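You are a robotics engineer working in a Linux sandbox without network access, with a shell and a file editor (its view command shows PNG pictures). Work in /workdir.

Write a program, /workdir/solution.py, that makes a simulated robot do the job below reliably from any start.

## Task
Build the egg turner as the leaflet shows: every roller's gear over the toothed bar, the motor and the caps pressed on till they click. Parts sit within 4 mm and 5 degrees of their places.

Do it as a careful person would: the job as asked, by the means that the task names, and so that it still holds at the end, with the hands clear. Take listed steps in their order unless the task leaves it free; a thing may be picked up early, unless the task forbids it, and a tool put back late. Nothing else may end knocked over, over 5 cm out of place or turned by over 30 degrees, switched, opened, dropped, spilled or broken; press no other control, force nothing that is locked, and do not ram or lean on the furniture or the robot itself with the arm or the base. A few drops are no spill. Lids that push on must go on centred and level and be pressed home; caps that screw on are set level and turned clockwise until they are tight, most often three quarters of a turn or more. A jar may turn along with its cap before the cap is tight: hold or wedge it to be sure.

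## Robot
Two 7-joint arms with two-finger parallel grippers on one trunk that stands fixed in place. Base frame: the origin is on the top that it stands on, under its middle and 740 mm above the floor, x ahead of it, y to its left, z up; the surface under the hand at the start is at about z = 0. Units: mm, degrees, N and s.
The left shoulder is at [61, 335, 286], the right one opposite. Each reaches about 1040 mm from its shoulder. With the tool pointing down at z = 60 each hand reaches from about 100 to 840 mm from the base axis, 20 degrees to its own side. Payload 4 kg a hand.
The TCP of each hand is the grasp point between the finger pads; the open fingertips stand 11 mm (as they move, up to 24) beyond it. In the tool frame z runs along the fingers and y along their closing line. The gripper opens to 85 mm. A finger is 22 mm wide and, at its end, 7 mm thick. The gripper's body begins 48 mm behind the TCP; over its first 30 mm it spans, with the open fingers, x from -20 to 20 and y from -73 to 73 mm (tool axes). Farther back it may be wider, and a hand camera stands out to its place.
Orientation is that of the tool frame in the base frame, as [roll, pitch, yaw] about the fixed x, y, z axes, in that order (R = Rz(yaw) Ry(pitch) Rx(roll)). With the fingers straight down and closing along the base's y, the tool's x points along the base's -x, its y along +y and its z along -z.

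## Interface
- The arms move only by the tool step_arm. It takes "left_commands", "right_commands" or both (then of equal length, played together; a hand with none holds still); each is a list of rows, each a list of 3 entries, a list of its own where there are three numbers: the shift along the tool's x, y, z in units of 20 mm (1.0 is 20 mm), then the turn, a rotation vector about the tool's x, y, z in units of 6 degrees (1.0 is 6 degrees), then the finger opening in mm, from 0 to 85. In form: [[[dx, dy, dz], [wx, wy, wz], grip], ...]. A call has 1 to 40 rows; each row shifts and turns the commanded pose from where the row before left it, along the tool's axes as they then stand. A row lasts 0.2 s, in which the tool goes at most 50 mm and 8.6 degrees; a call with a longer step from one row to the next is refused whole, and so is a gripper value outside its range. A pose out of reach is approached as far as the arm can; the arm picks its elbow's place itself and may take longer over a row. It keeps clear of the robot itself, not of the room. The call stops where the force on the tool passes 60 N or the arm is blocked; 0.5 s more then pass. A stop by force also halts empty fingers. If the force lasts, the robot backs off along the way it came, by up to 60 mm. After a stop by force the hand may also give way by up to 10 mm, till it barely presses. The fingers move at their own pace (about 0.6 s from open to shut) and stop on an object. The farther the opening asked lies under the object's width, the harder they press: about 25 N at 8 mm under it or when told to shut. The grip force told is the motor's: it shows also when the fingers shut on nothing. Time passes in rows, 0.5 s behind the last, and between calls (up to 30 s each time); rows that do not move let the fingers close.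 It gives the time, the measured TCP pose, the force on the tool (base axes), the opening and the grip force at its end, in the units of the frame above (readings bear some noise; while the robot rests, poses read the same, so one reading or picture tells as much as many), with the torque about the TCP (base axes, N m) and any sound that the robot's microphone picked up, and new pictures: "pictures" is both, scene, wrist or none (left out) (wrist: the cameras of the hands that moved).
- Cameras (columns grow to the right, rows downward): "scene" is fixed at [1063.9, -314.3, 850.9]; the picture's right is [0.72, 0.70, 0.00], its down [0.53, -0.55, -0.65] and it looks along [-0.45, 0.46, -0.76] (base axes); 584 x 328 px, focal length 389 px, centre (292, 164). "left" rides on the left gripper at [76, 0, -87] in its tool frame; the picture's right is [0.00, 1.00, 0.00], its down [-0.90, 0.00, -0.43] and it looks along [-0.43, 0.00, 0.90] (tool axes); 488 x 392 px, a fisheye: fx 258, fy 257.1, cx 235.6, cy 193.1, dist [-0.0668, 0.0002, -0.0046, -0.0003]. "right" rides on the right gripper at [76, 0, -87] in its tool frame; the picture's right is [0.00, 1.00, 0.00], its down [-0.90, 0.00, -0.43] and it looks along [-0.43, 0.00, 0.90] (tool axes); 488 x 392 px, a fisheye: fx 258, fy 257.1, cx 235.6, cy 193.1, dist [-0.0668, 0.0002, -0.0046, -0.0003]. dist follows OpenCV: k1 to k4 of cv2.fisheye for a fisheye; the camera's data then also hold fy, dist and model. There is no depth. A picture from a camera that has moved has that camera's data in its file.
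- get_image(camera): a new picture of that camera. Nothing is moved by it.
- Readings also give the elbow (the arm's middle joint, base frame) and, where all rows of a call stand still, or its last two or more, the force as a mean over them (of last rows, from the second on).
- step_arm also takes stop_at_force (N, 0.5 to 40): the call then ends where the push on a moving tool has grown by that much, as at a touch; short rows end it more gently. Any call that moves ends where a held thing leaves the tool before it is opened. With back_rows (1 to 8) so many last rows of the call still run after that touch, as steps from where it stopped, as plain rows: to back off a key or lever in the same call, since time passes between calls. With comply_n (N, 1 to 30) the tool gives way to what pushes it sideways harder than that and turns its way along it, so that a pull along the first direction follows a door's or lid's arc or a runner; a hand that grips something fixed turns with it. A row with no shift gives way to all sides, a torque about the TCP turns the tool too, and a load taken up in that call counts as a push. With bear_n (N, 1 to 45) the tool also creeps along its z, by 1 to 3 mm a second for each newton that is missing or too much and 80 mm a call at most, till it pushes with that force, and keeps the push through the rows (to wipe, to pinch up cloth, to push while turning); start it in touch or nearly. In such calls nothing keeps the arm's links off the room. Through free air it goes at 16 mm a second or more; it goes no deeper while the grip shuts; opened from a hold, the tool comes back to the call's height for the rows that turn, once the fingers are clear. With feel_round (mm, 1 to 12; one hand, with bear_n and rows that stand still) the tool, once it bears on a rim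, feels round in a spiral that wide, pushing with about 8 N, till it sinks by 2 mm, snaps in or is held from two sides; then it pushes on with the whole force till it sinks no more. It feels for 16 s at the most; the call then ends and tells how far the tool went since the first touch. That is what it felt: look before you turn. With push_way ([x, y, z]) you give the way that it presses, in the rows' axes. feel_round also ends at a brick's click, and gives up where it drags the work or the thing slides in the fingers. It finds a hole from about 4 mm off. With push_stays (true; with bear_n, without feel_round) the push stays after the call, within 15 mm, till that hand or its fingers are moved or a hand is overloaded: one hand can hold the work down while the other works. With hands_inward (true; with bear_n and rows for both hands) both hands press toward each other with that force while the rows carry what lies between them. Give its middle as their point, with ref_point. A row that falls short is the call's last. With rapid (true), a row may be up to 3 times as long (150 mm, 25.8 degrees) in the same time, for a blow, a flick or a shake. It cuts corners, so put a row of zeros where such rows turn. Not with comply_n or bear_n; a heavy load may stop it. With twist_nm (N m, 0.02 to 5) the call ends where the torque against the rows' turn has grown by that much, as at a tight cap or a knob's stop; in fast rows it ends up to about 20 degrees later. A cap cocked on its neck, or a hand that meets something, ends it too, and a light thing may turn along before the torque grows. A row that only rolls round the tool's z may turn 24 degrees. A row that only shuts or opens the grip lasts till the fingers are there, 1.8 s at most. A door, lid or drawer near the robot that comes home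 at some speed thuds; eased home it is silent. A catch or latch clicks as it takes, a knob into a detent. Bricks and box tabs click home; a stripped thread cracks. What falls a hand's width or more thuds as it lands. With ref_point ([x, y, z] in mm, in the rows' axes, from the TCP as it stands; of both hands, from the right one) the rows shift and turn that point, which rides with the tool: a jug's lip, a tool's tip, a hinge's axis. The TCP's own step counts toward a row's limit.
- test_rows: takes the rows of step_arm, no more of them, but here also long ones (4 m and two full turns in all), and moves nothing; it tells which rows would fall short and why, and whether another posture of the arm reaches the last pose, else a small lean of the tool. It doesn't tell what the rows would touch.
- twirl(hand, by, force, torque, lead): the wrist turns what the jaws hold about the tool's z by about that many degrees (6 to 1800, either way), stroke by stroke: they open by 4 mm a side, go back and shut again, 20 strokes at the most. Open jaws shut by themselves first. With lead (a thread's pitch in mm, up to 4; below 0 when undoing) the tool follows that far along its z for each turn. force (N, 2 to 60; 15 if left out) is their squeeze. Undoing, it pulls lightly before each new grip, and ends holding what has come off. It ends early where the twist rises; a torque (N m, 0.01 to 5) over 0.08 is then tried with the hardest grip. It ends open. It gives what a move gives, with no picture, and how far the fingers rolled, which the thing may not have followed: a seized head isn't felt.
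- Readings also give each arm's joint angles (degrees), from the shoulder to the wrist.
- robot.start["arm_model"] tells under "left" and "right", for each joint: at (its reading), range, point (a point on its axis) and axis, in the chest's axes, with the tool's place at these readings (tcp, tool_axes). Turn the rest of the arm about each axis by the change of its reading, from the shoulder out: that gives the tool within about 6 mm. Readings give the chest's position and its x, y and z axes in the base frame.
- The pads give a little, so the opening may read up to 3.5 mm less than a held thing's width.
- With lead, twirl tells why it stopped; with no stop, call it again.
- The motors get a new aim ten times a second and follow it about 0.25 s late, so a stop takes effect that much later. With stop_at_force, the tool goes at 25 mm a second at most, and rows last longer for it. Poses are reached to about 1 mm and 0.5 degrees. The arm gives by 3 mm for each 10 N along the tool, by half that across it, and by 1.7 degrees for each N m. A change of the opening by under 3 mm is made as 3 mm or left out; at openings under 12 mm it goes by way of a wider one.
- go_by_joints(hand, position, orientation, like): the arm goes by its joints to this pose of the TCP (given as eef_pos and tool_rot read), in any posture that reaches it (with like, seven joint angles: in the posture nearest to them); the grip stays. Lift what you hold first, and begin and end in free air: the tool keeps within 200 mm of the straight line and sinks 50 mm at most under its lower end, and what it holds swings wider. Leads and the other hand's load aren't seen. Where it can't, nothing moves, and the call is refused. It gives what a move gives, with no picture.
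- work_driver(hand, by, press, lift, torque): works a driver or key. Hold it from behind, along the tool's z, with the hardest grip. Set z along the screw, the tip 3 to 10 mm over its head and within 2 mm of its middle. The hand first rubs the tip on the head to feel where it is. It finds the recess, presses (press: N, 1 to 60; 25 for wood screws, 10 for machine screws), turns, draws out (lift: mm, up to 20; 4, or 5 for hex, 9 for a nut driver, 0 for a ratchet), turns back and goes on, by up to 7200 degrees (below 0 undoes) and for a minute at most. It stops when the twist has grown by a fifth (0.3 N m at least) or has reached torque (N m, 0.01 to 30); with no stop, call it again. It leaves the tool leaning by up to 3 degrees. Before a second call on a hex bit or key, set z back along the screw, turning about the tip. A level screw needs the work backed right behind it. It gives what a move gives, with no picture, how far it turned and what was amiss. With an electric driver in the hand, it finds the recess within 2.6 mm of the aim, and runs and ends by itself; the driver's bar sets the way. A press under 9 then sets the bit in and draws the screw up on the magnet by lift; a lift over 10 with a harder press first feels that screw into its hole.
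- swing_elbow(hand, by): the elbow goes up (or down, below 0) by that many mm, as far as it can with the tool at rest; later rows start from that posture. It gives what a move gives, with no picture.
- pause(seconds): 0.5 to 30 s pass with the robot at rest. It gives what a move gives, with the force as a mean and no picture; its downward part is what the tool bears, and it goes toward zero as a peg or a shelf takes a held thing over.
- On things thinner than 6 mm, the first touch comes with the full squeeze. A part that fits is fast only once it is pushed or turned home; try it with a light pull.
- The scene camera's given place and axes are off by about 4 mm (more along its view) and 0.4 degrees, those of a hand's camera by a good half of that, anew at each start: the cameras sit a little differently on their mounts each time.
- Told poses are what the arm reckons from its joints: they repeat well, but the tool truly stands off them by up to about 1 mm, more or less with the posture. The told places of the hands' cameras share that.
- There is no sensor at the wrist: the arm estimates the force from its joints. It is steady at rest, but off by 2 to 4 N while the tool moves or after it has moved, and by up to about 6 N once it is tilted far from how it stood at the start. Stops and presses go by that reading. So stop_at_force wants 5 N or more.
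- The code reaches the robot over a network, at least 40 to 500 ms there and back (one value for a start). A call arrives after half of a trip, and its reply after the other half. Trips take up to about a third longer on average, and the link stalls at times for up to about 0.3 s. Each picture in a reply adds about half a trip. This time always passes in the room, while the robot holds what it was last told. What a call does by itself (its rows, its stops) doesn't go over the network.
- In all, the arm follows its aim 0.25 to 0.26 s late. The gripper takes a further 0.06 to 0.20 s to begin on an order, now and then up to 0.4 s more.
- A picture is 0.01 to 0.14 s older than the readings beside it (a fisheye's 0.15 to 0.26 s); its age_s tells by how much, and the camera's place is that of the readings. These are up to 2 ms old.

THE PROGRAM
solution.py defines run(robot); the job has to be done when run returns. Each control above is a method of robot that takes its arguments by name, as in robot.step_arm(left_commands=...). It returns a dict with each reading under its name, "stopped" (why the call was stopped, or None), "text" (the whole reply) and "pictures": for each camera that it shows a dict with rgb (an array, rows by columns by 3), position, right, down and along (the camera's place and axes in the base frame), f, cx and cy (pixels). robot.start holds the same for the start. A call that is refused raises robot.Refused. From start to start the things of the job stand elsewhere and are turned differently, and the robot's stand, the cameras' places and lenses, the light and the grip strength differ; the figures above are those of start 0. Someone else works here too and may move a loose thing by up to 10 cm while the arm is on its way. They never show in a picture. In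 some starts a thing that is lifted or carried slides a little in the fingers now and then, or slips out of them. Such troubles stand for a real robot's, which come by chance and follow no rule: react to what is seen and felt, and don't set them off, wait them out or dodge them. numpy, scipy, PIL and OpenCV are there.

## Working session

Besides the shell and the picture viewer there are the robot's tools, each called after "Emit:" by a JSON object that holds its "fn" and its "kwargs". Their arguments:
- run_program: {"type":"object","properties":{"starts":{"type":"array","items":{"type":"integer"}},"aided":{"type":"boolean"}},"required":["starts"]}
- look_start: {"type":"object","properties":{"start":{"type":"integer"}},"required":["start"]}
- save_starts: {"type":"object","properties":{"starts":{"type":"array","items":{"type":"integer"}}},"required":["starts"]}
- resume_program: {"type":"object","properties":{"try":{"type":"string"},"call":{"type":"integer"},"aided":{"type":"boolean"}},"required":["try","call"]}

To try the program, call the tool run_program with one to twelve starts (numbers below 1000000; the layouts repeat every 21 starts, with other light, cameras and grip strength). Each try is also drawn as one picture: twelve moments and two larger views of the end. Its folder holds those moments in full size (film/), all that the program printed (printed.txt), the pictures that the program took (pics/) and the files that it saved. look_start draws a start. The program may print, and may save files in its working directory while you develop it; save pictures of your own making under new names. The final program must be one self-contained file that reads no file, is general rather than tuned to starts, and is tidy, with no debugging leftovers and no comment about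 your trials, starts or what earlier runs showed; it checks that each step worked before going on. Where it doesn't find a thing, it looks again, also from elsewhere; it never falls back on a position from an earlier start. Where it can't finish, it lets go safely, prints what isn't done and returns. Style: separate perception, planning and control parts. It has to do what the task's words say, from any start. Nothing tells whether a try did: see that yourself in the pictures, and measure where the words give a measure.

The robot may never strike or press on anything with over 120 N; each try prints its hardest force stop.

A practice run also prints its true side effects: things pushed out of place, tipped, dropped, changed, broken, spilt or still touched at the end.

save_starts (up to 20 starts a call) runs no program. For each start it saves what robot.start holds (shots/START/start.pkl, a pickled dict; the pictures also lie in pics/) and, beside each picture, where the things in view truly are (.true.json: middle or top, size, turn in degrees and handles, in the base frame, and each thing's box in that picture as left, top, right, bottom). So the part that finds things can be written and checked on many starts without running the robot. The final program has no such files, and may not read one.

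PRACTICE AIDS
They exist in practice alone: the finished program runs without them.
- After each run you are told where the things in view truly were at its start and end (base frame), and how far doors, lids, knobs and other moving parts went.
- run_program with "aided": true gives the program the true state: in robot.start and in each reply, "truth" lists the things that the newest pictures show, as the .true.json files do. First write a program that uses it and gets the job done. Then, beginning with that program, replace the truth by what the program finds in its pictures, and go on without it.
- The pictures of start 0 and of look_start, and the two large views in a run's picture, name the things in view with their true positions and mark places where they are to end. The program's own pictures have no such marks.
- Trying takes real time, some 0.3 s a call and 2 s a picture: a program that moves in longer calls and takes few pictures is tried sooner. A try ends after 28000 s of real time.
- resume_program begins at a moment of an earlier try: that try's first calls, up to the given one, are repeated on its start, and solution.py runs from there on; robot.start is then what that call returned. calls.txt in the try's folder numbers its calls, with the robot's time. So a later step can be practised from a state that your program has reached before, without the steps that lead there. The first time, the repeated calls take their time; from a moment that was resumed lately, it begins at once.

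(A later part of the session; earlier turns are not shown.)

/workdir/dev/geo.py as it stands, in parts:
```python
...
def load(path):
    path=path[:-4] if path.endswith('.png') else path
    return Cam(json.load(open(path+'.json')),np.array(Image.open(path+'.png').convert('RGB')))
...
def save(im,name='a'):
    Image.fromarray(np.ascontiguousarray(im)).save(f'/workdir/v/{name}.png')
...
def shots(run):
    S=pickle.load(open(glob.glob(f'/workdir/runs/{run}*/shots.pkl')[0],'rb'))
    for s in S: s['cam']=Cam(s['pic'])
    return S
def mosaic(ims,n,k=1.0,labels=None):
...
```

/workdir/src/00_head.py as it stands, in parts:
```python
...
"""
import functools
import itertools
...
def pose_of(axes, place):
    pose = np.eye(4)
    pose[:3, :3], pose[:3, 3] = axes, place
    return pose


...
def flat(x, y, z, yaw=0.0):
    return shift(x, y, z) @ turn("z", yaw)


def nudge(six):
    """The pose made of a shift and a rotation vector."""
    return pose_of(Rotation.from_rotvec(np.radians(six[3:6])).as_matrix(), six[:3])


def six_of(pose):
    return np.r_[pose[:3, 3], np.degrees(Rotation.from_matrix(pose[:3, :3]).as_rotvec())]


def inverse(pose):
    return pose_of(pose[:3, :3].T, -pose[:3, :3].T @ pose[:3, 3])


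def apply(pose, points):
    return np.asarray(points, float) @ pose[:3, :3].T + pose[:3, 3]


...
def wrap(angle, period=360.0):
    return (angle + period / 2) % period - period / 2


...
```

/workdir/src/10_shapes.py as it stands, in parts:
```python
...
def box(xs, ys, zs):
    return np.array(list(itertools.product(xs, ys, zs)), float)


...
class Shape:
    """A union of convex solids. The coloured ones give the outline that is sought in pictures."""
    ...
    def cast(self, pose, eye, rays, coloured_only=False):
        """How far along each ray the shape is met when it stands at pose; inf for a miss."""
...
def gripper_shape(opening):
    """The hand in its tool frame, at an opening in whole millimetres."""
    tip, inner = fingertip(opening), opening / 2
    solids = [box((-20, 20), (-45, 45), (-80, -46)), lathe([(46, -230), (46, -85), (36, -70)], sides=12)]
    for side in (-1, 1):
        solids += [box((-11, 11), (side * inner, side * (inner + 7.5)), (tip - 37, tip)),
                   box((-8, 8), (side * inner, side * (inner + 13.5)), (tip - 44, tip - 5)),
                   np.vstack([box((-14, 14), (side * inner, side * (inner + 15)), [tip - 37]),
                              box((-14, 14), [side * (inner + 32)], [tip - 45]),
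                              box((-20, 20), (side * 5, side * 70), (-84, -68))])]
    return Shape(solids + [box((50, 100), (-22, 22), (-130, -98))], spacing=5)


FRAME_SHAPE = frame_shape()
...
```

View /workdir/v/a.png

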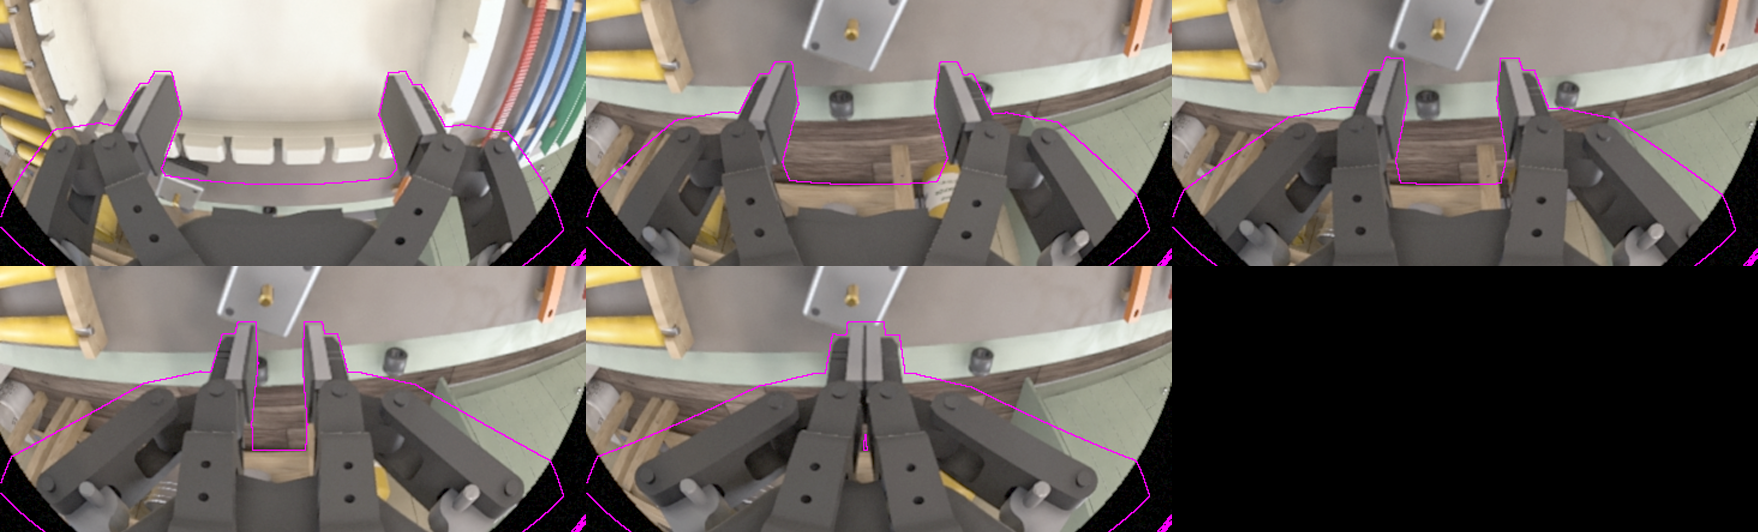

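```bash
cd /workdir; sed -i 's/box((-20, 20), (-45, 45), (-80, -46))/box((-20, 20), (-45, 45), (-80, -51))/' src/10_shapes.py
cat > src/20_see.py <<'E'
# ======================================================================================
# Perception: pictures, and fitting a shape's outline to them
# ======================================================================================

def tint(name, rgb, even=False):
    """A picture that is bright where the named colour is; even takes the shading out of it."""
    red, green, blue = np.moveaxis(rgb, -1, 0)
    if name == "white":
        return np.minimum(np.minimum(red, green), blue)
    if name == "grey":
        return rgb
    value = {"yellow": (red + green) / 2 - blue, "red": red - green, "orange": red - blue,
             "blue": blue - red, "green": green - red}[name]
    return value * 200 / (rgb.max(-1) + 40) if even else value


class View:
    """One picture of a hand's fisheye camera, with the pose that the hand had."""

    def __init__(self, picture, hand, mount, opening):
        self.rgb = np.asarray(picture["rgb"], np.float32)[..., :3]
        self.focal = np.array([picture["f"], picture.get("fy", picture["f"])])
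        self.centre = np.array([picture["cx"], picture["cy"]])
        self.dist = np.asarray(picture.get("dist", np.zeros(4)), float)
        self.hand, self.mount = hand, mount
        self.gripper = gripper_shape(int(np.clip(round(opening), 0, 85)))
        self._tints = {}

    @property
    def camera(self):
        return self.hand @ self.mount

    @property
    def eye(self):
        return self.camera[:3, 3]

    def tint(self, name, even=False):
        if (name, even) not in self._tints:
            self._tints[name, even] = np.atleast_3d(tint(name, self.rgb, even))
        return self._tints[name, even]

    def _stretch(self, angle):
        return np.polyval(np.r_[self.dist[::-1], 1.0], angle * angle)

    def project(self, points, camera=None):
        local = apply(inverse(self.camera if camera is None else camera), points)
        radius = np.linalg.norm(local[..., :2], axis=-1) + 1e-9
        angle = np.minimum(np.arctan2(radius, local[..., 2]), 1.45)
        return self.centre + self.focal * local[..., :2] * (angle * self._stretch(angle) / radius)[..., None]

    def rays(self, pixels):
        offset = (np.asarray(pixels, float) - self.centre) / self.focal
        radius = np.linalg.norm(offset, axis=-1) + 1e-9
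        angle = radius
        for _ in range(8):
            angle = np.minimum(radius / self._stretch(angle), 1.45)
        local = np.concatenate([offset * (np.sin(angle) / radius)[..., None], np.cos(angle)[..., None]], -1)
        return local @ self.camera[:3, :3].T

    def inside(self, pixels, margin=4):
        size = np.array(self.rgb.shape[1::-1])
        return ((pixels >= margin) & (pixels < size - margin)).all(-1) & (
            np.linalg.norm(pixels - self.centre, axis=-1) < 0.9 * self.focal[0])

    def nearest(self, rays, scene):
        """How far each ray gets before the hand or a thing of the scene stops it."""
        depth = self.gripper.cast(self.hand, self.eye, rays)
        for shape, pose in scene:
            depth = np.minimum(depth, shape.cast(pose, self.eye, rays))
        return depth

    def shows(self, points, scene=(), slack=1.0):
        sight = points - self.eye
        distance = np.linalg.norm(sight, axis=-1)
        seen = self.inside(self.project(points))
        seen[seen] = self.nearest((sight / distance[:, None])[seen], scene) > distance[seen] - slack
        return seen

    def sample(self, image, pixels):
        places = [pixels[..., 1], pixels[..., 0]]
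        return np.stack([map_coordinates(image[..., c], places, order=1, mode="nearest")
                         for c in range(image.shape[2])], -1)


def outline(view, shape, pose, scene, clearing=2.5):
    """The points of a shape's outline that the view shows freely, with their outward pixel normals."""
    facing = np.einsum("nkj,nj->nk", shape.normals, apply(inverse(pose), view.eye) - shape.points) > 0
    rim = np.nonzero(facing[:, 0] != facing[:, 1])[0]
    points = apply(pose, shape.points[rim])
    pixels = view.project(points)
    along, outward = (view.project(points + 0.1 * d @ pose[:3, :3].T) - pixels
                      for d in (shape.tangents[rim], shape.normals[rim].sum(1)))
    length = np.linalg.norm(along, axis=1)
    normals = along[:, ::-1] * (1, -1) / (length[:, None] + 1e-12)
    normals *= np.sign((normals * outward).sum(1))[:, None]
    keep = view.inside(pixels) & (length > 0.03 * np.median(length) + 0.01)
    rim, points, pixels, normals = rim[keep], points[keep], pixels[keep], normals[keep]
    distance = np.linalg.norm(points - view.eye, axis=1)
    keep = np.ones(len(rim), bool)
    for offset in (0.3, clearing, -0.3, -clearing):
        rays = view.rays(pixels[keep] + offset * normals[keep])
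        own = shape.cast(pose, view.eye, rays, coloured_only=offset > 0)
        free = view.nearest(rays, scene) > distance[keep] - 2
        keep[keep] = free & (np.isinf(own) if offset > 0 else own > distance[keep] - 2 - 10 * -offset)
    return shape.points[rim[keep]], pixels[keep], normals[keep]


def find_edges(view, image, pixels, normals, reach):
    """Along each normal: how far off the strongest edge lies, and how strong it is."""
    steps = np.arange(-reach - 1, reach + 1.01, 0.25)
    line = pixels[:, None] + normals[:, None] * steps[:, None]
    across = normals[:, None, ::-1] * (1, -1)
    profile = np.mean([view.sample(image, line + k * across) for k in (-1, 0, 1)], axis=0)
    fall = profile[:, :-6] - profile[:, 6:]
    fall = fall[..., 0] if image.shape[2] == 1 else np.linalg.norm(fall, axis=2)
    best, rows = fall[:, 1:-1].argmax(1) + 1, np.arange(len(pixels))
    before, peak, after = (fall[rows, best + k] for k in (-1, 0, 1))
    offset = steps[3:-3][best] + 0.25 * np.clip((after - before) / (4 * peak - 2 * (before + after) + 1e-9), -1, 1)
    return offset, np.where((peak >= before) & (peak >= after), peak, 0.0)


@dataclasses.dataclass
class Fit:
    pose: np.ndarray
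    support: float = 0.0        # the share of the expected outline that the pictures bear out
    seen: int = 0               # how many outline points were expected in the pictures
    spread: np.ndarray = None   # the uncertainty of the shift and turn, in the shape's axes


def fit_outline(views, kind, pose, slack, scene=(), reaches=(8, 5, 3, 2, 1.5), prior=None, mount_slack=None):
    """Move a shape till its outline lies on the edges in the views.

    slack tells how far (three shifts, three turns, in the shape's axes) the pose may be off prior.
    With mount_slack the camera's seat on the hand is fitted too and left in the views.
    """
    prior = pose if prior is None else prior
    first_mount = views[0].mount
    slack = np.r_[slack, 0.3, [] if mount_slack is None else mount_slack]
    state = np.zeros(len(slack))
    state[:6] = six_of(inverse(prior) @ pose)
    result = Fit(pose, spread=slack[:6])
    for reach in reaches:
        marks, expected = [], 0
        for view in views:
            points, pixels, normals = outline(view, kind.shape, prior @ nudge(state[:6]), scene)
            offset, strength = find_edges(view, view.tint(kind.colour, even=reach > 2), pixels, normals, reach)
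            found = strength > kind.contrast
            marks.append((points[found], (pixels + normals * offset[:, None])[found], normals[found]))
            expected += len(points)
        if sum(len(mark[0]) for mark in marks) < 8:
            return Fit(result.pose, 0.0, expected, result.spread)

        def misses(x):
            placed, mount = prior @ nudge(x[:6]), None if mount_slack is None else first_mount @ nudge(x[7:])
            return np.concatenate([
                ((edges - view.project(apply(placed, points), None if mount is None else view.hand @ mount))
                 * normals).sum(1) - x[6] for view, (points, edges, normals) in zip(views, marks)])

        miss = misses(state)
        slope = np.column_stack([(miss - misses(state + step)) / 0.01 for step in 0.01 * np.eye(len(state))])
        change = np.zeros(len(state))
        for scale in np.geomspace(reach, max(0.4, reach / 5), 6):
            weight = 1 / (1 + ((miss - slope @ change) / scale) ** 2)
            normal = slope.T @ (slope * weight[:, None]) + np.diag(slack ** -2.0)
            change = np.linalg.solve(normal, slope.T @ (weight * miss) - state / slack ** 2)
        state += change
        if mount_slack is not None:
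            for view in views:
                view.mount = first_mount @ nudge(state[7:])
        result = Fit(prior @ nudge(state[:6]), float((np.abs(misses(state)) < 0.8).sum() / expected), expected,
                     np.sqrt(np.diag(np.linalg.inv(normal)))[:6])
    return result


E
sed -i 's/^import functools/import dataclasses\nimport functools/' src/00_head.py
cat > dev/base.py <<'E'
import sys,glob,pickle,time,types
sys.path.insert(0,'/workdir/dev')
from geo import mosaic,save
for f in sorted(glob.glob('/workdir/src/*.py')): exec(compile(open(f).read(),f,'exec'))
np.set_printoptions(precision=2,suppress=True,linewidth=170)
M0=pose_of(np.array([[0,1,0],[-0.9028,0,-0.4301],[-0.4301,0,0.9028]]).T,[75.7,0,-87.25]);M0[:3,:3]=Rotation.from_matrix(M0[:3,:3]).as_matrix()
STARTS=(0,1,2,3,4,5,8,10,13,14,18,19)
def data(st,run='009'):
    D=pickle.load(open(f'/workdir/runs/{run}_start{st}/shots.pkl','rb'))
    try: M=pickle.load(open('/workdir/dev/mounts.pkl','rb'))
    except Exception: M={}
    for s in D['shots']: s['view']=View(s['pic'],s['pose'],M.get((st,s['side']),M0),s['w'])
    return D
def P(T): return np.r_[T[:3,3],Rotation.from_matrix(T[:3,:3]).as_euler('xyz',degrees=True)]
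def overlay(view,items,k=2,around=None,half=(60,45),scene=(),gamma=1.0):
    im=cv2.resize((255*(view.rgb/255)**gamma).astype(np.uint8),None,fx=k,fy=k,interpolation=cv2.INTER_CUBIC)
    for shape,pose in items:
        _,px,n=outline(view,shape,pose,scene)
        for p in px:
            q=(p+.5)*k-.5;cv2.circle(im,(int(q[0]*16),int(q[1]*16)),10,(255,0,255),-1,cv2.LINE_AA,4)
    if around is not None:
        u=view.project(np.array(around,float));x=int(np.clip(u[0]-half[0],0,488-2*half[0]));y=int(np.clip(u[1]-half[1],0,392-2*half[1]))
        im=im[y*k:(y+2*half[1])*k,x*k:(x+2*half[0])*k]
    return im
E
cat > dev/t.py <<'E'
from base import *
K=types.SimpleNamespace(shape=FRAME_SHAPE,colour='white',contrast=15)
M={};ims=[]
for st in STARTS:
    D=data(st);bar=[t for t in D['truth'] if t['name']=='toothed bar'][0]['centre']
    for side in ('right','left'):
        V=[s['view'] for s in D['shots'] if s['side']==side and s['tag']=='cal']
        for v in V: v.mount=M0
        t=time.time()
        f=fit_outline(V[-1:],K,flat(bar[0]-51,bar[1]-230,9.3,90),[20,20,.5,.1,.1,10],reaches=(15,10,6,3))
        f=fit_outline(V,K,f.pose,[20,20,5,.05,.05,10],mount_slack=[3,3,3,.5,.5,.5],reaches=(6,4,3,2,1.5))
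        each=[fit_outline([v],K,f.pose,[20,20,.01,.01,.01,10],reaches=(2,1.5)) for v in V]
        e=np.array([six_of(inverse(f.pose)@g.pose)[[0,1,5]] for g in each])
        print(st,side,P(f.pose)[[0,1,2,5]],'%.2f'%f.support,f.seen,six_of(inverse(M0)@V[0].mount),'rms',e.std(0),'%.1fs'%(time.time()-t))
        M[st,side]=V[0].mount
    if st==0: ims+=[overlay(v,[(FRAME_SHAPE,f.pose)],1) for v in V]
pickle.dump(M,open('mounts.pkl','wb'))
ims+=[s['view'].rgb.astype(np.uint8) for s in data(0)['shots'] if s['tag']=='over'][:3]
save(mosaic(ims,4,.95))
E
cd dev; python t.py
```

```text
0 right [529.72 149.58  10.05  90.11] 0.96 2261 [-1.47  2.43 -2.96 -0.07  0.04  0.12] rms [0.09 0.09 0.03] 1.0s
0 left [530.46 149.96  11.22  89.63] 0.96 2137 [ 2.16  0.49  0.16  0.31 -0.12  0.25] rms [0.07 0.07 0.07] 1.0s
1 right [530.72 149.36   9.3   89.34] 0.94 2150 [ 1.64 -0.91  2.83 -0.02 -0.18  0.36] rms [0.21 0.03 0.03] 1.1s
1 left [530.   149.86  10.03  89.95] 0.93 2130 [ 0.78 -0.12  1.23  0.19  0.2  -0.03] rms [0.19 0.11 0.05] 1.0s
2 right [530.19 150.06   9.98  89.79] 0.96 2164 [ 0.32 -0.46  0.03 -0.23 -0.18  0.06] rms [0.1  0.06 0.05] 1.0s
2 left [530.63 150.36  10.17  89.61] 0.96 2137 [ 0.61 -1.7  -5.04  0.01 -0.31  0.41] rms [0.16 0.04 0.03] 1.0s
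3 right [579.93  99.93  10.25  89.76] 0.97 2163 [ 1.7  -1.92  0.09 -0.3  -0.28  0.36] rms [0.09 0.02 0.03] 1.0s
3 left [580.17  99.15   9.59  89.75] 0.96 2126 [ 2.26 -0.39 -3.25 -0.4  -0.18  0.04] rms [0.17 0.05 0.04] 0.9s
4 right [529.92 149.79  10.16  90.07] 0.95 2291 [-0.56  0.62  1.78  0.1  -0.04 -0.27] rms [0.05 0.06 0.03] 1.1s
4 left [530.18 150.25  10.37  89.69] 0.95 2129 [ 1.33  0.07  0.21 -0.13 -0.11  0.31] rms [0.26 0.07 0.02] 0.9s
5 right [530.6  100.09  10.61  89.87] 0.95 2263 [-0.19 -0.24 -2.06 -0.26 -0.01  0.14] rms [0.06 0.09 0.01] 1.0s
5 left [529.93 101.    11.95  90.23] 0.95 2064 [-0.8   3.21 -0.5  -0.11  0.1   0.09] rms [0.12 0.03 0.05] 1.1s
8 right [530.06 150.77   9.72  89.34] 0.95 2280 [ 0.31  1.27 -0.37 -0.04 -0.19  0.78] rms [0.17 0.1  0.06] 1.1s
8 left [530.23 150.74  11.14  90.29] 0.93 2097 [-3.13  0.98 -2.44 -0.29  0.07 -0.1 ] rms [0.16 0.22 0.07] 1.1s
10 right [530.24 150.13  10.28  89.93] 0.93 2116 [ 0.92  0.06 -6.51 -0.12 -0.02  0.14] rms [0.08 0.03 0.03] 1.0s
10 left [530.09 150.23  10.53  89.85] 0.93 2144 [ 2.18 -1.38 -0.49 -0.03 -0.12  0.2 ] rms [0.15 0.08 0.04] 1.1s
13 right [529.59 149.68  10.23  89.72] 0.94 2161 [-0.56 -1.37  2.48 -0.01 -0.11 -0.08] rms [0.16 0.08 0.05] 1.1s
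13 left [529.88 149.52  10.29  89.85] 0.95 2085 [-0.15  2.25  4.27  0.02 -0.03  0.22] rms [0.17 0.07 0.04] 1.0s
14 right [530.18 149.71  10.78  89.73] 0.96 2304 [ 1.75  0.36 -0.15 -0.07 -0.15 -0.13] rms [0.07 0.03 0.01] 1.0s
14 left [530.43 150.15  10.74  90.22] 0.95 2083 [-0.63  1.58 -4.49 -0.    0.07 -0.33] rms [0.18 0.07 0.05] 1.1s
18 right [530.41 149.24  10.53  89.75] 0.96 2239 [ 0.32  1.01 -5.06  0.    0.08  0.06] rms [0.05 0.06 0.04] 1.2s
18 left [530.38 149.63  10.16  89.31] 0.94 2082 [2.04 2.45 4.61 0.09 0.13 0.48] rms [0.17 0.06 0.05] 1.1s
19 right [530.11 149.59  10.61  89.97] 0.96 2180 [ 1.31  0.1  -6.98  0.14 -0.23 -0.25] rms [0.09 0.05 0.04] 1.0s
19 left [529.86 149.77  10.62  89.79] 0.95 2107 [-0.32 -0.75  5.42  0.05  0.07  0.01] rms [0.19 0.07 0.05] 1.0s
```

View /workdir/v/a.png

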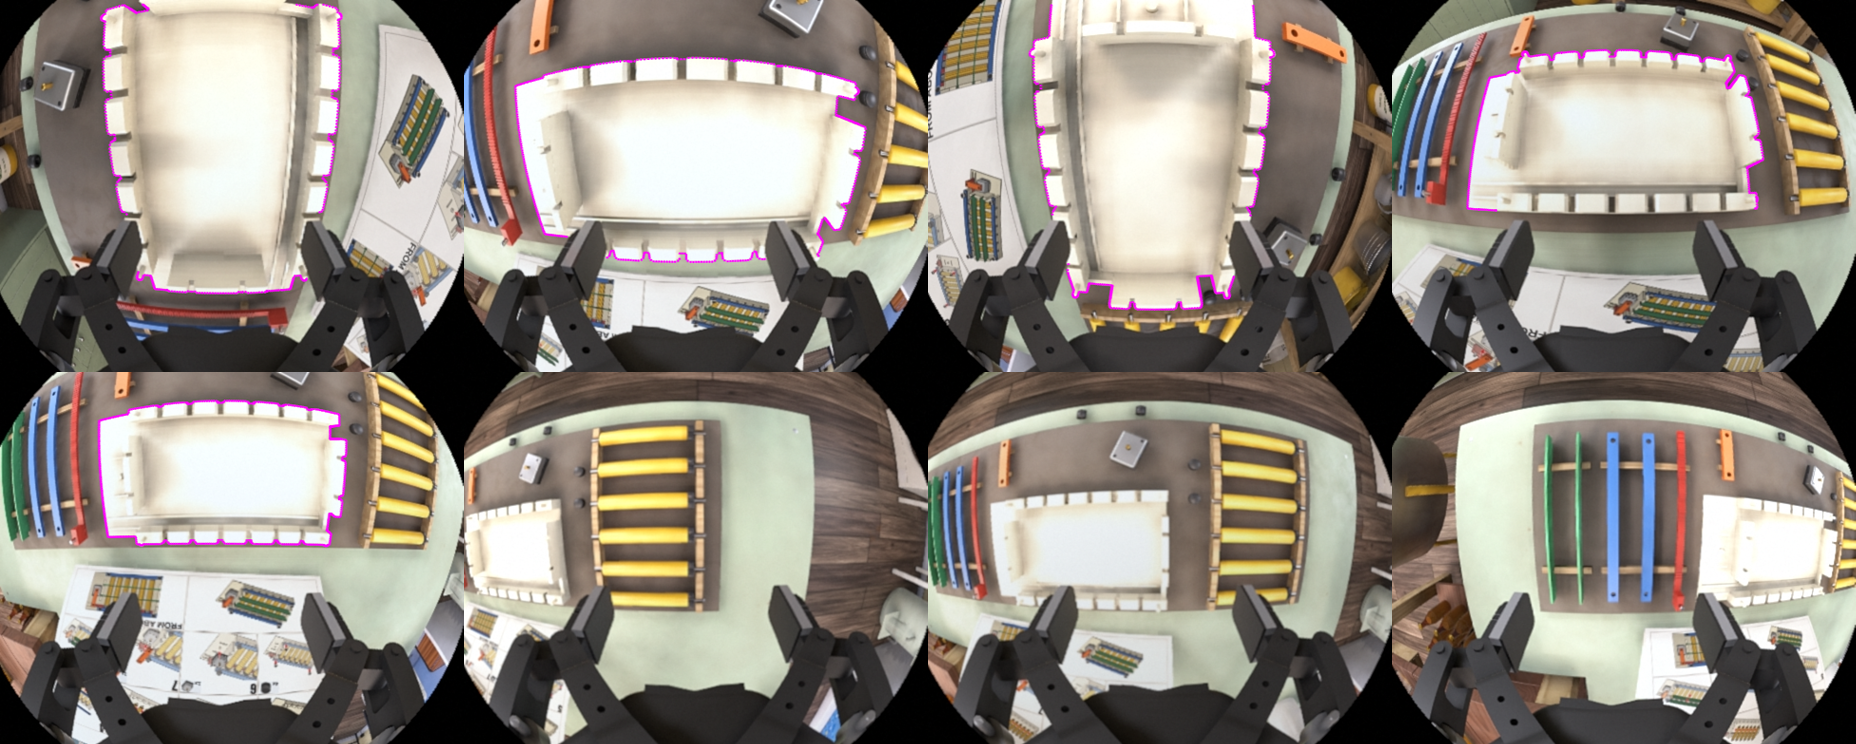

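```bash
cd /workdir; python - <<'E'
s=open('src/20_see.py').read()
i=s.index('@dataclasses.dataclass\nclass Fit')
s=s[:i]+'''def edge_marks(view, kind, pose, scene, reach):
    """Outline points with the picture's edges next to them, and how many points were expected."""
    points, pixels, normals = outline(view, kind.shape, pose, scene)
    offset, strength = find_edges(view, view.tint(kind.colour, even=reach > 2), pixels, normals, reach)
    found = strength > kind.contrast
    return (points[found], (pixels + normals * offset[:, None])[found], normals[found]), len(points)


def edge_misses(view, marks, pose, mount):
    points, edges, normals = marks
    return ((edges - view.project(apply(pose, points), view.hand @ mount)) * normals).sum(1)


def adjust(misses, state, slack, reach):
    """One robust least-squares step: the new state and its uncertainty."""
    miss = misses(state)
    slope = np.column_stack([(miss - misses(state + step)) / 0.01 for step in 0.01 * np.eye(len(state))])
    change = np.zeros(len(state))
    for scale in np.geomspace(reach, max(0.4, reach / 5), 6):
        weight = 1 / (1 + ((miss - slope @ change) / scale) ** 2)
        normal = slope.T @ (slope * weight[:, None]) + np.diag(slack ** -2.0)
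        change = np.linalg.solve(normal, slope.T @ (weight * miss) - state / slack ** 2)
    return state + change, np.sqrt(np.diag(np.linalg.inv(normal)))


@dataclasses.dataclass
class Fit:
    pose: np.ndarray
    support: float = 0.0        # the share of the expected outline that the pictures bear out
    seen: int = 0               # how many outline points were expected in the pictures
    spread: np.ndarray = None   # the uncertainty of the shift and turn, in the shape's axes


def fit_outline(views, kind, guess, slack, scene=(), reaches=(8, 5, 3, 2, 1.5)):
    """Move a shape till its outline lies on the edges in the views.

    slack tells how far the guess may be off: three shifts and three turns in the shape's axes.
    The state's last entry is the blur's share: how much wider than its shape a thing looks.
    """
    slack, state = np.r_[slack, 0.3], np.zeros(7)
    result = Fit(guess, spread=slack[:6])
    for reach in reaches:
        marks, counts = zip(*(edge_marks(view, kind, result.pose, scene, reach) for view in views))
        if sum(len(points) for points, _, _ in marks) < 8:
            return Fit(result.pose, 0.0, sum(counts), slack[:6])

        def misses(x):
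            pose = guess @ nudge(x)
            return np.concatenate([edge_misses(v, m, pose, v.mount) for v, m in zip(views, marks)]) - x[6]

        state, spread = adjust(misses, state, slack, reach)
        support = (np.abs(misses(state)) < 0.8).sum() / sum(counts)
        result = Fit(guess @ nudge(state), float(support), sum(counts), spread[:6])
    return result


def fit_mount(views, frame):
    """Fit the camera's seat on its hand, and the frame's pose, to the frame and the open pads."""
    slack = np.array([20, 20, 5, 0.05, 0.05, 10, 0.3, 3, 3, 5, 0.5, 0.5, 0.5, 0.3])
    told, state = views[0].mount, np.zeros(len(slack))
    for reach in (10, 6, 4, 3, 2, 1.5):
        frame_marks = [edge_marks(view, FRAME, frame @ nudge(state), (), reach)[0] for view in views]
        pad_marks = [edge_marks(view, PADS, view.hand, None, reach)[0] for view in views]

        def misses(x):
            pose, mount = frame @ nudge(x), told @ nudge(x[7:])
            return np.concatenate(
                [edge_misses(v, m, pose, mount) - x[6] for v, m in zip(views, frame_marks)]
                + [edge_misses(v, m, v.hand, mount) - x[13] for v, m in zip(views, pad_marks)])

        state, _ = adjust(misses, state, slack, reach)
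        for view in views:
            view.mount = told @ nudge(state[7:])
    return told @ nudge(state[7:]), frame @ nudge(state)


'''
s=s.replace('''        """How far each ray gets before the hand or a thing of the scene stops it."""
''','''        """How far each ray gets before the hand or a thing of the scene stops it (None: nothing does)."""
        if scene is None:
            return np.full(len(rays), np.inf)
''')
open('src/20_see.py','w').write(s)
E
cat > dev/t.py <<'E'
from base import *
import base
base.FRAME=K=types.SimpleNamespace(shape=FRAME_SHAPE,colour='white',contrast=15)
def pads(inner=42.6,tip=11,x=11,t=7):
    return types.SimpleNamespace(shape=Shape([box((-x,x),(s*inner,s*(inner+t)),(tip-36,tip)) for s in(1,-1)],[box((-14,14),(s*inner,s*70),(tip-60,tip-30)) for s in(1,-1)]+[box((-8,12),(s*(inner+3),s*60),(tip-40,tip-3)) for s in(1,-1)],spacing=.5),colour='grey',contrast=40)
base.PADS=pads()
def model(g): return np.array([g[0],g[1],g[2]])
ims=[];R=[]
for st in STARTS:
    D=data(st);bar=[t for t in D['truth'] if t['name']=='toothed bar'][0]['centre']
    for side in ('right','left'):
        S=[s for s in D['shots'] if s['side']==side];V=[s['view'] for s in S]
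        for v in V: v.mount=M0
        f=fit_outline(V[-1:],K,flat(bar[0]-51,bar[1]-230,9.3,90),[20,20,.5,.1,.1,10],reaches=(15,10,6,3))
        base.PADS.contrast=40
        m,F=fit_mount(V[1:],f.pose)
        mk=[edge_marks(v,base.PADS,v.hand,None,1.5)[0] for v in V];e=np.concatenate([edge_misses(v,k,v.hand,m) for v,k in zip(V,mk)])
        print(st,side,P(F)[[0,1,2,5]],six_of(inverse(M0)@m),len(e),np.median(e).round(2),np.median(abs(e-np.median(e))).round(2),S[0]['w'])
        R.append(P(F)[[2,5]])
        if st<3:
            v=V[3];im=overlay(v,[(base.PADS.shape,v.hand)],5,scene=None);ims.append(np.hstack([im[220*5:295*5,105*5:165*5],im[220*5:295*5,305*5:365*5]]))
print(np.mean(R,0),np.std(R,0))
save(mosaic(ims,3,1))
E
cd dev; python t.py
```

```text
0 right [529.72 149.5   10.1   90.03] [-1.89  2.53 -3.32 -0.09  0.1   0.22] 1832 -0.43 0.12 85.2
0 left [530.52 150.01  10.52  89.83] [1.57 0.18 0.86 0.29 0.04 0.09] 1947 -0.42 0.13 85.2
1 right [530.56 149.38  10.2   89.95] [ 0.1  -0.57  1.27 -0.07  0.25 -0.12] 2152 -0.4 0.12 85.3
1 left [530.01 149.84   9.96  89.82] [ 0.66 -0.69  1.07  0.04  0.2   0.1 ] 2032 -0.44 0.13 85.3
2 right [530.15 150.05  10.09  90.  ] [-0.36 -0.34 -0.32 -0.23  0.01 -0.11] 2227 -0.42 0.1 85.2
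2 left [530.7  150.31  10.31  89.87] [-0.45 -1.72 -5.42 -0.02 -0.04  0.22] 2187 -0.38 0.12 85.2
3 right [579.91  99.91  10.36  89.91] [ 1.19 -2.28 -0.22 -0.4  -0.15  0.25] 2186 -0.37 0.09 85.1
3 left [580.18  99.13   9.54  89.85] [ 1.63 -0.29 -3.3  -0.38 -0.03  0.  ] 2058 -0.4 0.1 85.1
4 right [529.92 149.73  10.25  90.04] [-0.9   0.72  1.61  0.11  0.03 -0.2 ] 1996 -0.39 0.12 85.1
4 left [530.26 150.27  10.23  89.98] [ 0.84 -0.06  0.21 -0.15  0.04  0.05] 2060 -0.42 0.11 85.1
5 right [530.57 100.09  10.66  89.89] [-0.63  0.02 -2.23 -0.23  0.08  0.15] 2072 -0.41 0.11 85.3
5 left [529.9  101.02  10.76  90.01] [-0.67  2.39  0.83 -0.18  0.01  0.29] 2056 -0.42 0.13 85.3
8 right [529.89 150.86   9.86  90.02] [-1.05  1.18 -0.9  -0.08  0.22  0.2 ] 2091 -0.39 0.11 85.2
8 left [530.19 150.76  10.56  90.12] [-2.83  1.43 -1.72 -0.16 -0.02  0.05] 1913 -0.41 0.11 85.2
10 right [530.23 150.07  10.39  90.06] [ 0.51 -0.   -6.92 -0.17  0.09  0.05] 1980 -0.39 0.12 85.3
10 left [530.14 150.22  10.24  89.98] [ 1.77 -1.64 -0.29 -0.06 -0.01  0.11] 2055 -0.41 0.12 85.3
13 right [529.4  149.56   9.2   89.99] [-1.77 -1.26  3.84  0.04  0.2  -0.28] 1678 0.34 0.16 85.3
13 left [529.88 149.54  10.14  89.84] [-0.23  2.16  4.26  0.01 -0.02  0.23] 1934 -0.41 0.12 85.3
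14 right [530.15 149.71  10.59  90.  ] [ 0.95 -0.15 -0.18 -0.17  0.07 -0.34] 1921 -0.4 0.1 85.3
14 left [530.35 150.19  10.37  89.96] [-0.35  1.38 -4.17 -0.03 -0.03 -0.09] 1959 -0.43 0.13 85.3
18 right [530.4  149.23  10.28  89.98] [-0.16  0.34 -5.03 -0.13  0.22 -0.14] 1972 -0.37 0.11 85.1
18 left [530.5  149.64   9.87  89.69] [1.27 2.25 4.71 0.06 0.37 0.16] 1935 -0.41 0.13 85.1
19 right [530.14 149.55  10.54  90.05] [ 1.13 -0.3  -7.16  0.05 -0.17 -0.32] 1951 -0.4 0.09 85.2
19 left [529.9  149.79  10.29  89.88] [-0.65 -1.07  5.7   0.    0.16 -0.07] 2156 -0.46 0.11 85.2
[10.22 89.95] [0.35 0.1 ]
```

View /workdir/v/a.png

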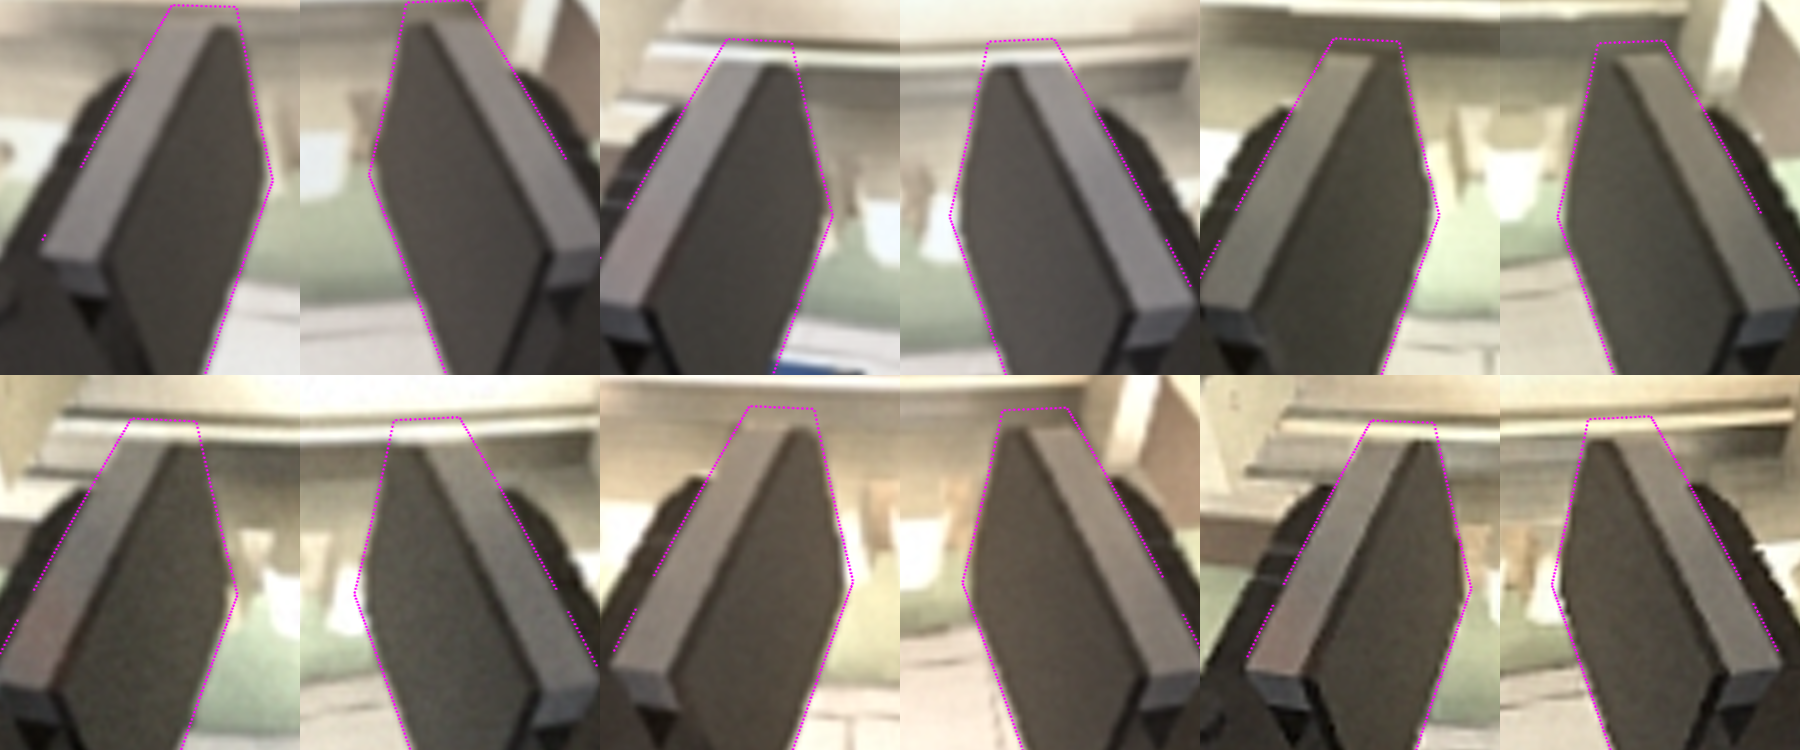

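```bash
cd /workdir/dev; cat > t.py <<'E'
from base import *
import base
from scipy.optimize import least_squares
M=pickle.load(open('mounts.pkl','rb'))
K=types.SimpleNamespace(shape=FRAME_SHAPE,colour='white',contrast=15)
def lines(g):
    inner,tip,x0,x1,t=g;u=np.linspace(.15,.85,8)[:,None];L=[]
    for s in (1,-1):
        for a,b in (([x1,s*inner,tip],[x1,s*(inner+t),tip]),([x0,s*inner,tip],[x1,s*inner,tip]),([x0,s*inner,tip],[x0,s*inner,tip-26]),([x1,s*(inner+t),tip],[x1,s*(inner+t),tip-8])):
            L.append((np.array(a)*(1-u)+np.array(b)*u,np.array(b,float)-a,np.array([0,s*(inner+3),tip-12])))
    return L
g=np.array([42.6,11,-11,9,7.]);sets=[]
for st in STARTS:
    D=data(st)
    for side in ('right','left'):
        S=[s for s in D['shots'] if s['side']==side];sets.append((S[0]['w'],[s['view'] for s in S]))
for reach in (5,3,2):
    obs=[]
    for w,V in sets:
        o=[]
        for v in V:
            for k,(p,d,c) in enumerate(lines(g)):
                px=v.project(apply(v.hand,p));t=v.project(apply(v.hand,p+d*.01))-px;n=t[:,::-1]*(1,-1);n/=np.linalg.norm(n,axis=1)[:,None]
                n*=np.sign(((px-v.project(apply(v.hand,c)))*n).sum(1))[:,None]
                off,s=find_edges(v,-v.tint('white'),px,n,reach);o.append((k,px+n*off[:,None],n,s>25))
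        obs.append(o)
    def res(g,split=False):
        out=[];L=lines(g)
        for (w,V),o in zip(sets,obs):
            v=V[0];px=[v.project(apply(v.hand,l[0])) for l in L]
            out.append([((q-px[k])*n).sum(1)[ok] for k,q,n,ok in o])
        return out if split else np.concatenate([x for o in out for x in o])
    g=least_squares(res,g,loss='cauchy').x;print(g)
r=res(g,True)
T=np.array([[np.median(np.concatenate(o[k::8])) for k in range(8)] for o in r]);print(np.nanmean(T,0),np.nanstd(T,0))
E
python t.py
```

```text
[ 42.73  10.86 -10.97   8.55   8.22]
[ 42.78  10.97 -11.06   8.45   8.28]
[ 42.8   11.   -11.09   8.42   8.28]
[-0.18 -0.29 -0.23  0.2   0.18  0.29  0.17 -0.2 ] [0.68 0.47 0.32 0.39 0.71 0.54 0.3  0.36]
```

```bash
cd /workdir; cat >> src/10_shapes.py <<'E'
E
python - <<'E'
s=open('/workdir/src/10_shapes.py').read().rstrip()
s+='''
OPEN_PADS_SHAPE = Shape([box((-11.1, 8.4), (42.8 * side, 51.1 * side), (-25, 11)) for side in (-1, 1)],
                        [box(xs, (inner * side, 70 * side), zs) for side in (-1, 1)
                         for xs, inner, zs in (((-14, 14), 42, (-50, -16)), ((-8, 12), 46, (-30, 4)))],
                        spacing=1)


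'''
open('/workdir/src/10_shapes.py','w').write(s)
E
cat > dev/t.py <<'E'
from base import *
import base
NS=types.SimpleNamespace
base.FRAME=K=NS(shape=FRAME_SHAPE,colour='white',contrast=15);base.PADS=NS(shape=OPEN_PADS_SHAPE,colour='grey',contrast=40)
R=[];M={};ims=[];C={}
for st in STARTS:
    D=data(st);bar=[t for t in D['truth'] if t['name']=='toothed bar'][0]['centre']
    for side in ('right','left'):
        S=[s for s in D['shots'] if s['side']==side];V=[s['view'] for s in S]
        for v in V: v.mount=M0
        f=fit_outline(V[-1:],K,flat(bar[0]-51,bar[1]-230,9.3,90),[20,20,.5,.1,.1,10],reaches=(15,10,6,3))
        m,F=fit_mount(V[1:],f.pose);V[0].mount=m;M[st,side]=m
        R.append(P(F)[[0,1,2,5]]-[round(bar[0]-51,-1),bar[1]-230,0,90])
        for v in V[:2]:
            for t in D['truth']:
                c=np.array(t['centre']);c[2]=t['foot_top_z'][1] if t['name']!='toothed bar' else 26
                if t['name']=='lane divider': c[2]=36
                if v.shows(c[None])[0] and abs(c[1]-v.eye[1])<200: C.setdefault(t['name'],[]).append(v.sample(v.rgb,v.project(c[None]))[0])
            for n,c in (('frame',F[:3,3]+[0,0,3]),('mat',F[:3,3]+[-100,-170,0]),('table',F[:3,3]+[0,-520,-9]),('wood',F[:3,3]+[50,-205,14])):
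                if v.shows(c[None])[0]: C.setdefault(n,[]).append(v.sample(v.rgb,v.project(c[None]))[0])
        if side=='right':
            v=V[1];gx,gy=np.meshgrid(np.arange(640,820,.8),np.arange(-60,340,.8),indexing='ij');ims.append(v.sample(v.rgb,v.project(np.stack([gx,gy,gx*0+25],-1))).astype(np.uint8))
print(np.mean(R,0),np.std(R,0));pickle.dump(M,open('mounts.pkl','wb'))
for n,c in C.items():
    h=cv2.cvtColor(np.array(c,np.float32)[None],cv2.COLOR_RGB2HSV)[0];h[:,0]=wrap(h[:,0]-100)+100;print(n,len(c),*[np.percentile(h[:,k],[0,50,100]) for k in range(3)])
save(mosaic(ims,3,1.2,STARTS))
E
cd dev; python t.py
```

```text
[ 0.14 -0.05 10.32 -0.05] [0.29 0.47 0.35 0.1 ]
egg roller 122 [41.92 48.19 60.38] [0.33 0.59 0.78] [210.34 248.07 255.  ]
push cap 88 [-79.23  23.5  259.55] [0.01 0.11 0.22] [ 47.23  78.15 130.45]
frame 48 [-60.    60.2  221.63] [0.   0.02 0.16] [209.16 253.34 255.  ]
table 24 [ 52.27  82.05 138.73] [0.07 0.12 0.22] [121.6  182.86 232.51]
wood 36 [27.38 33.44 44.65] [0.31 0.39 0.59] [136.56 206.49 255.  ]
mat 38 [22.28 30.98 45.93] [0.1  0.25 0.35] [114.56 168.38 254.26]
toothed bar 24 [3.85 5.7  7.02] [0.62 0.71 0.75] [151.25 207.66 248.2 ]
keeper strip 38 [211.65 216.06 218.78] [0.3  0.49 0.59] [156.08 203.54 255.  ]
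lane divider 24 [113.27 127.21 146.71] [0.22 0.33 0.43] [123.3  173.93 245.05]
drive arm 22 [20.33 23.96 30.9 ] [0.45 0.69 0.81] [210.27 245.45 255.  ]
```

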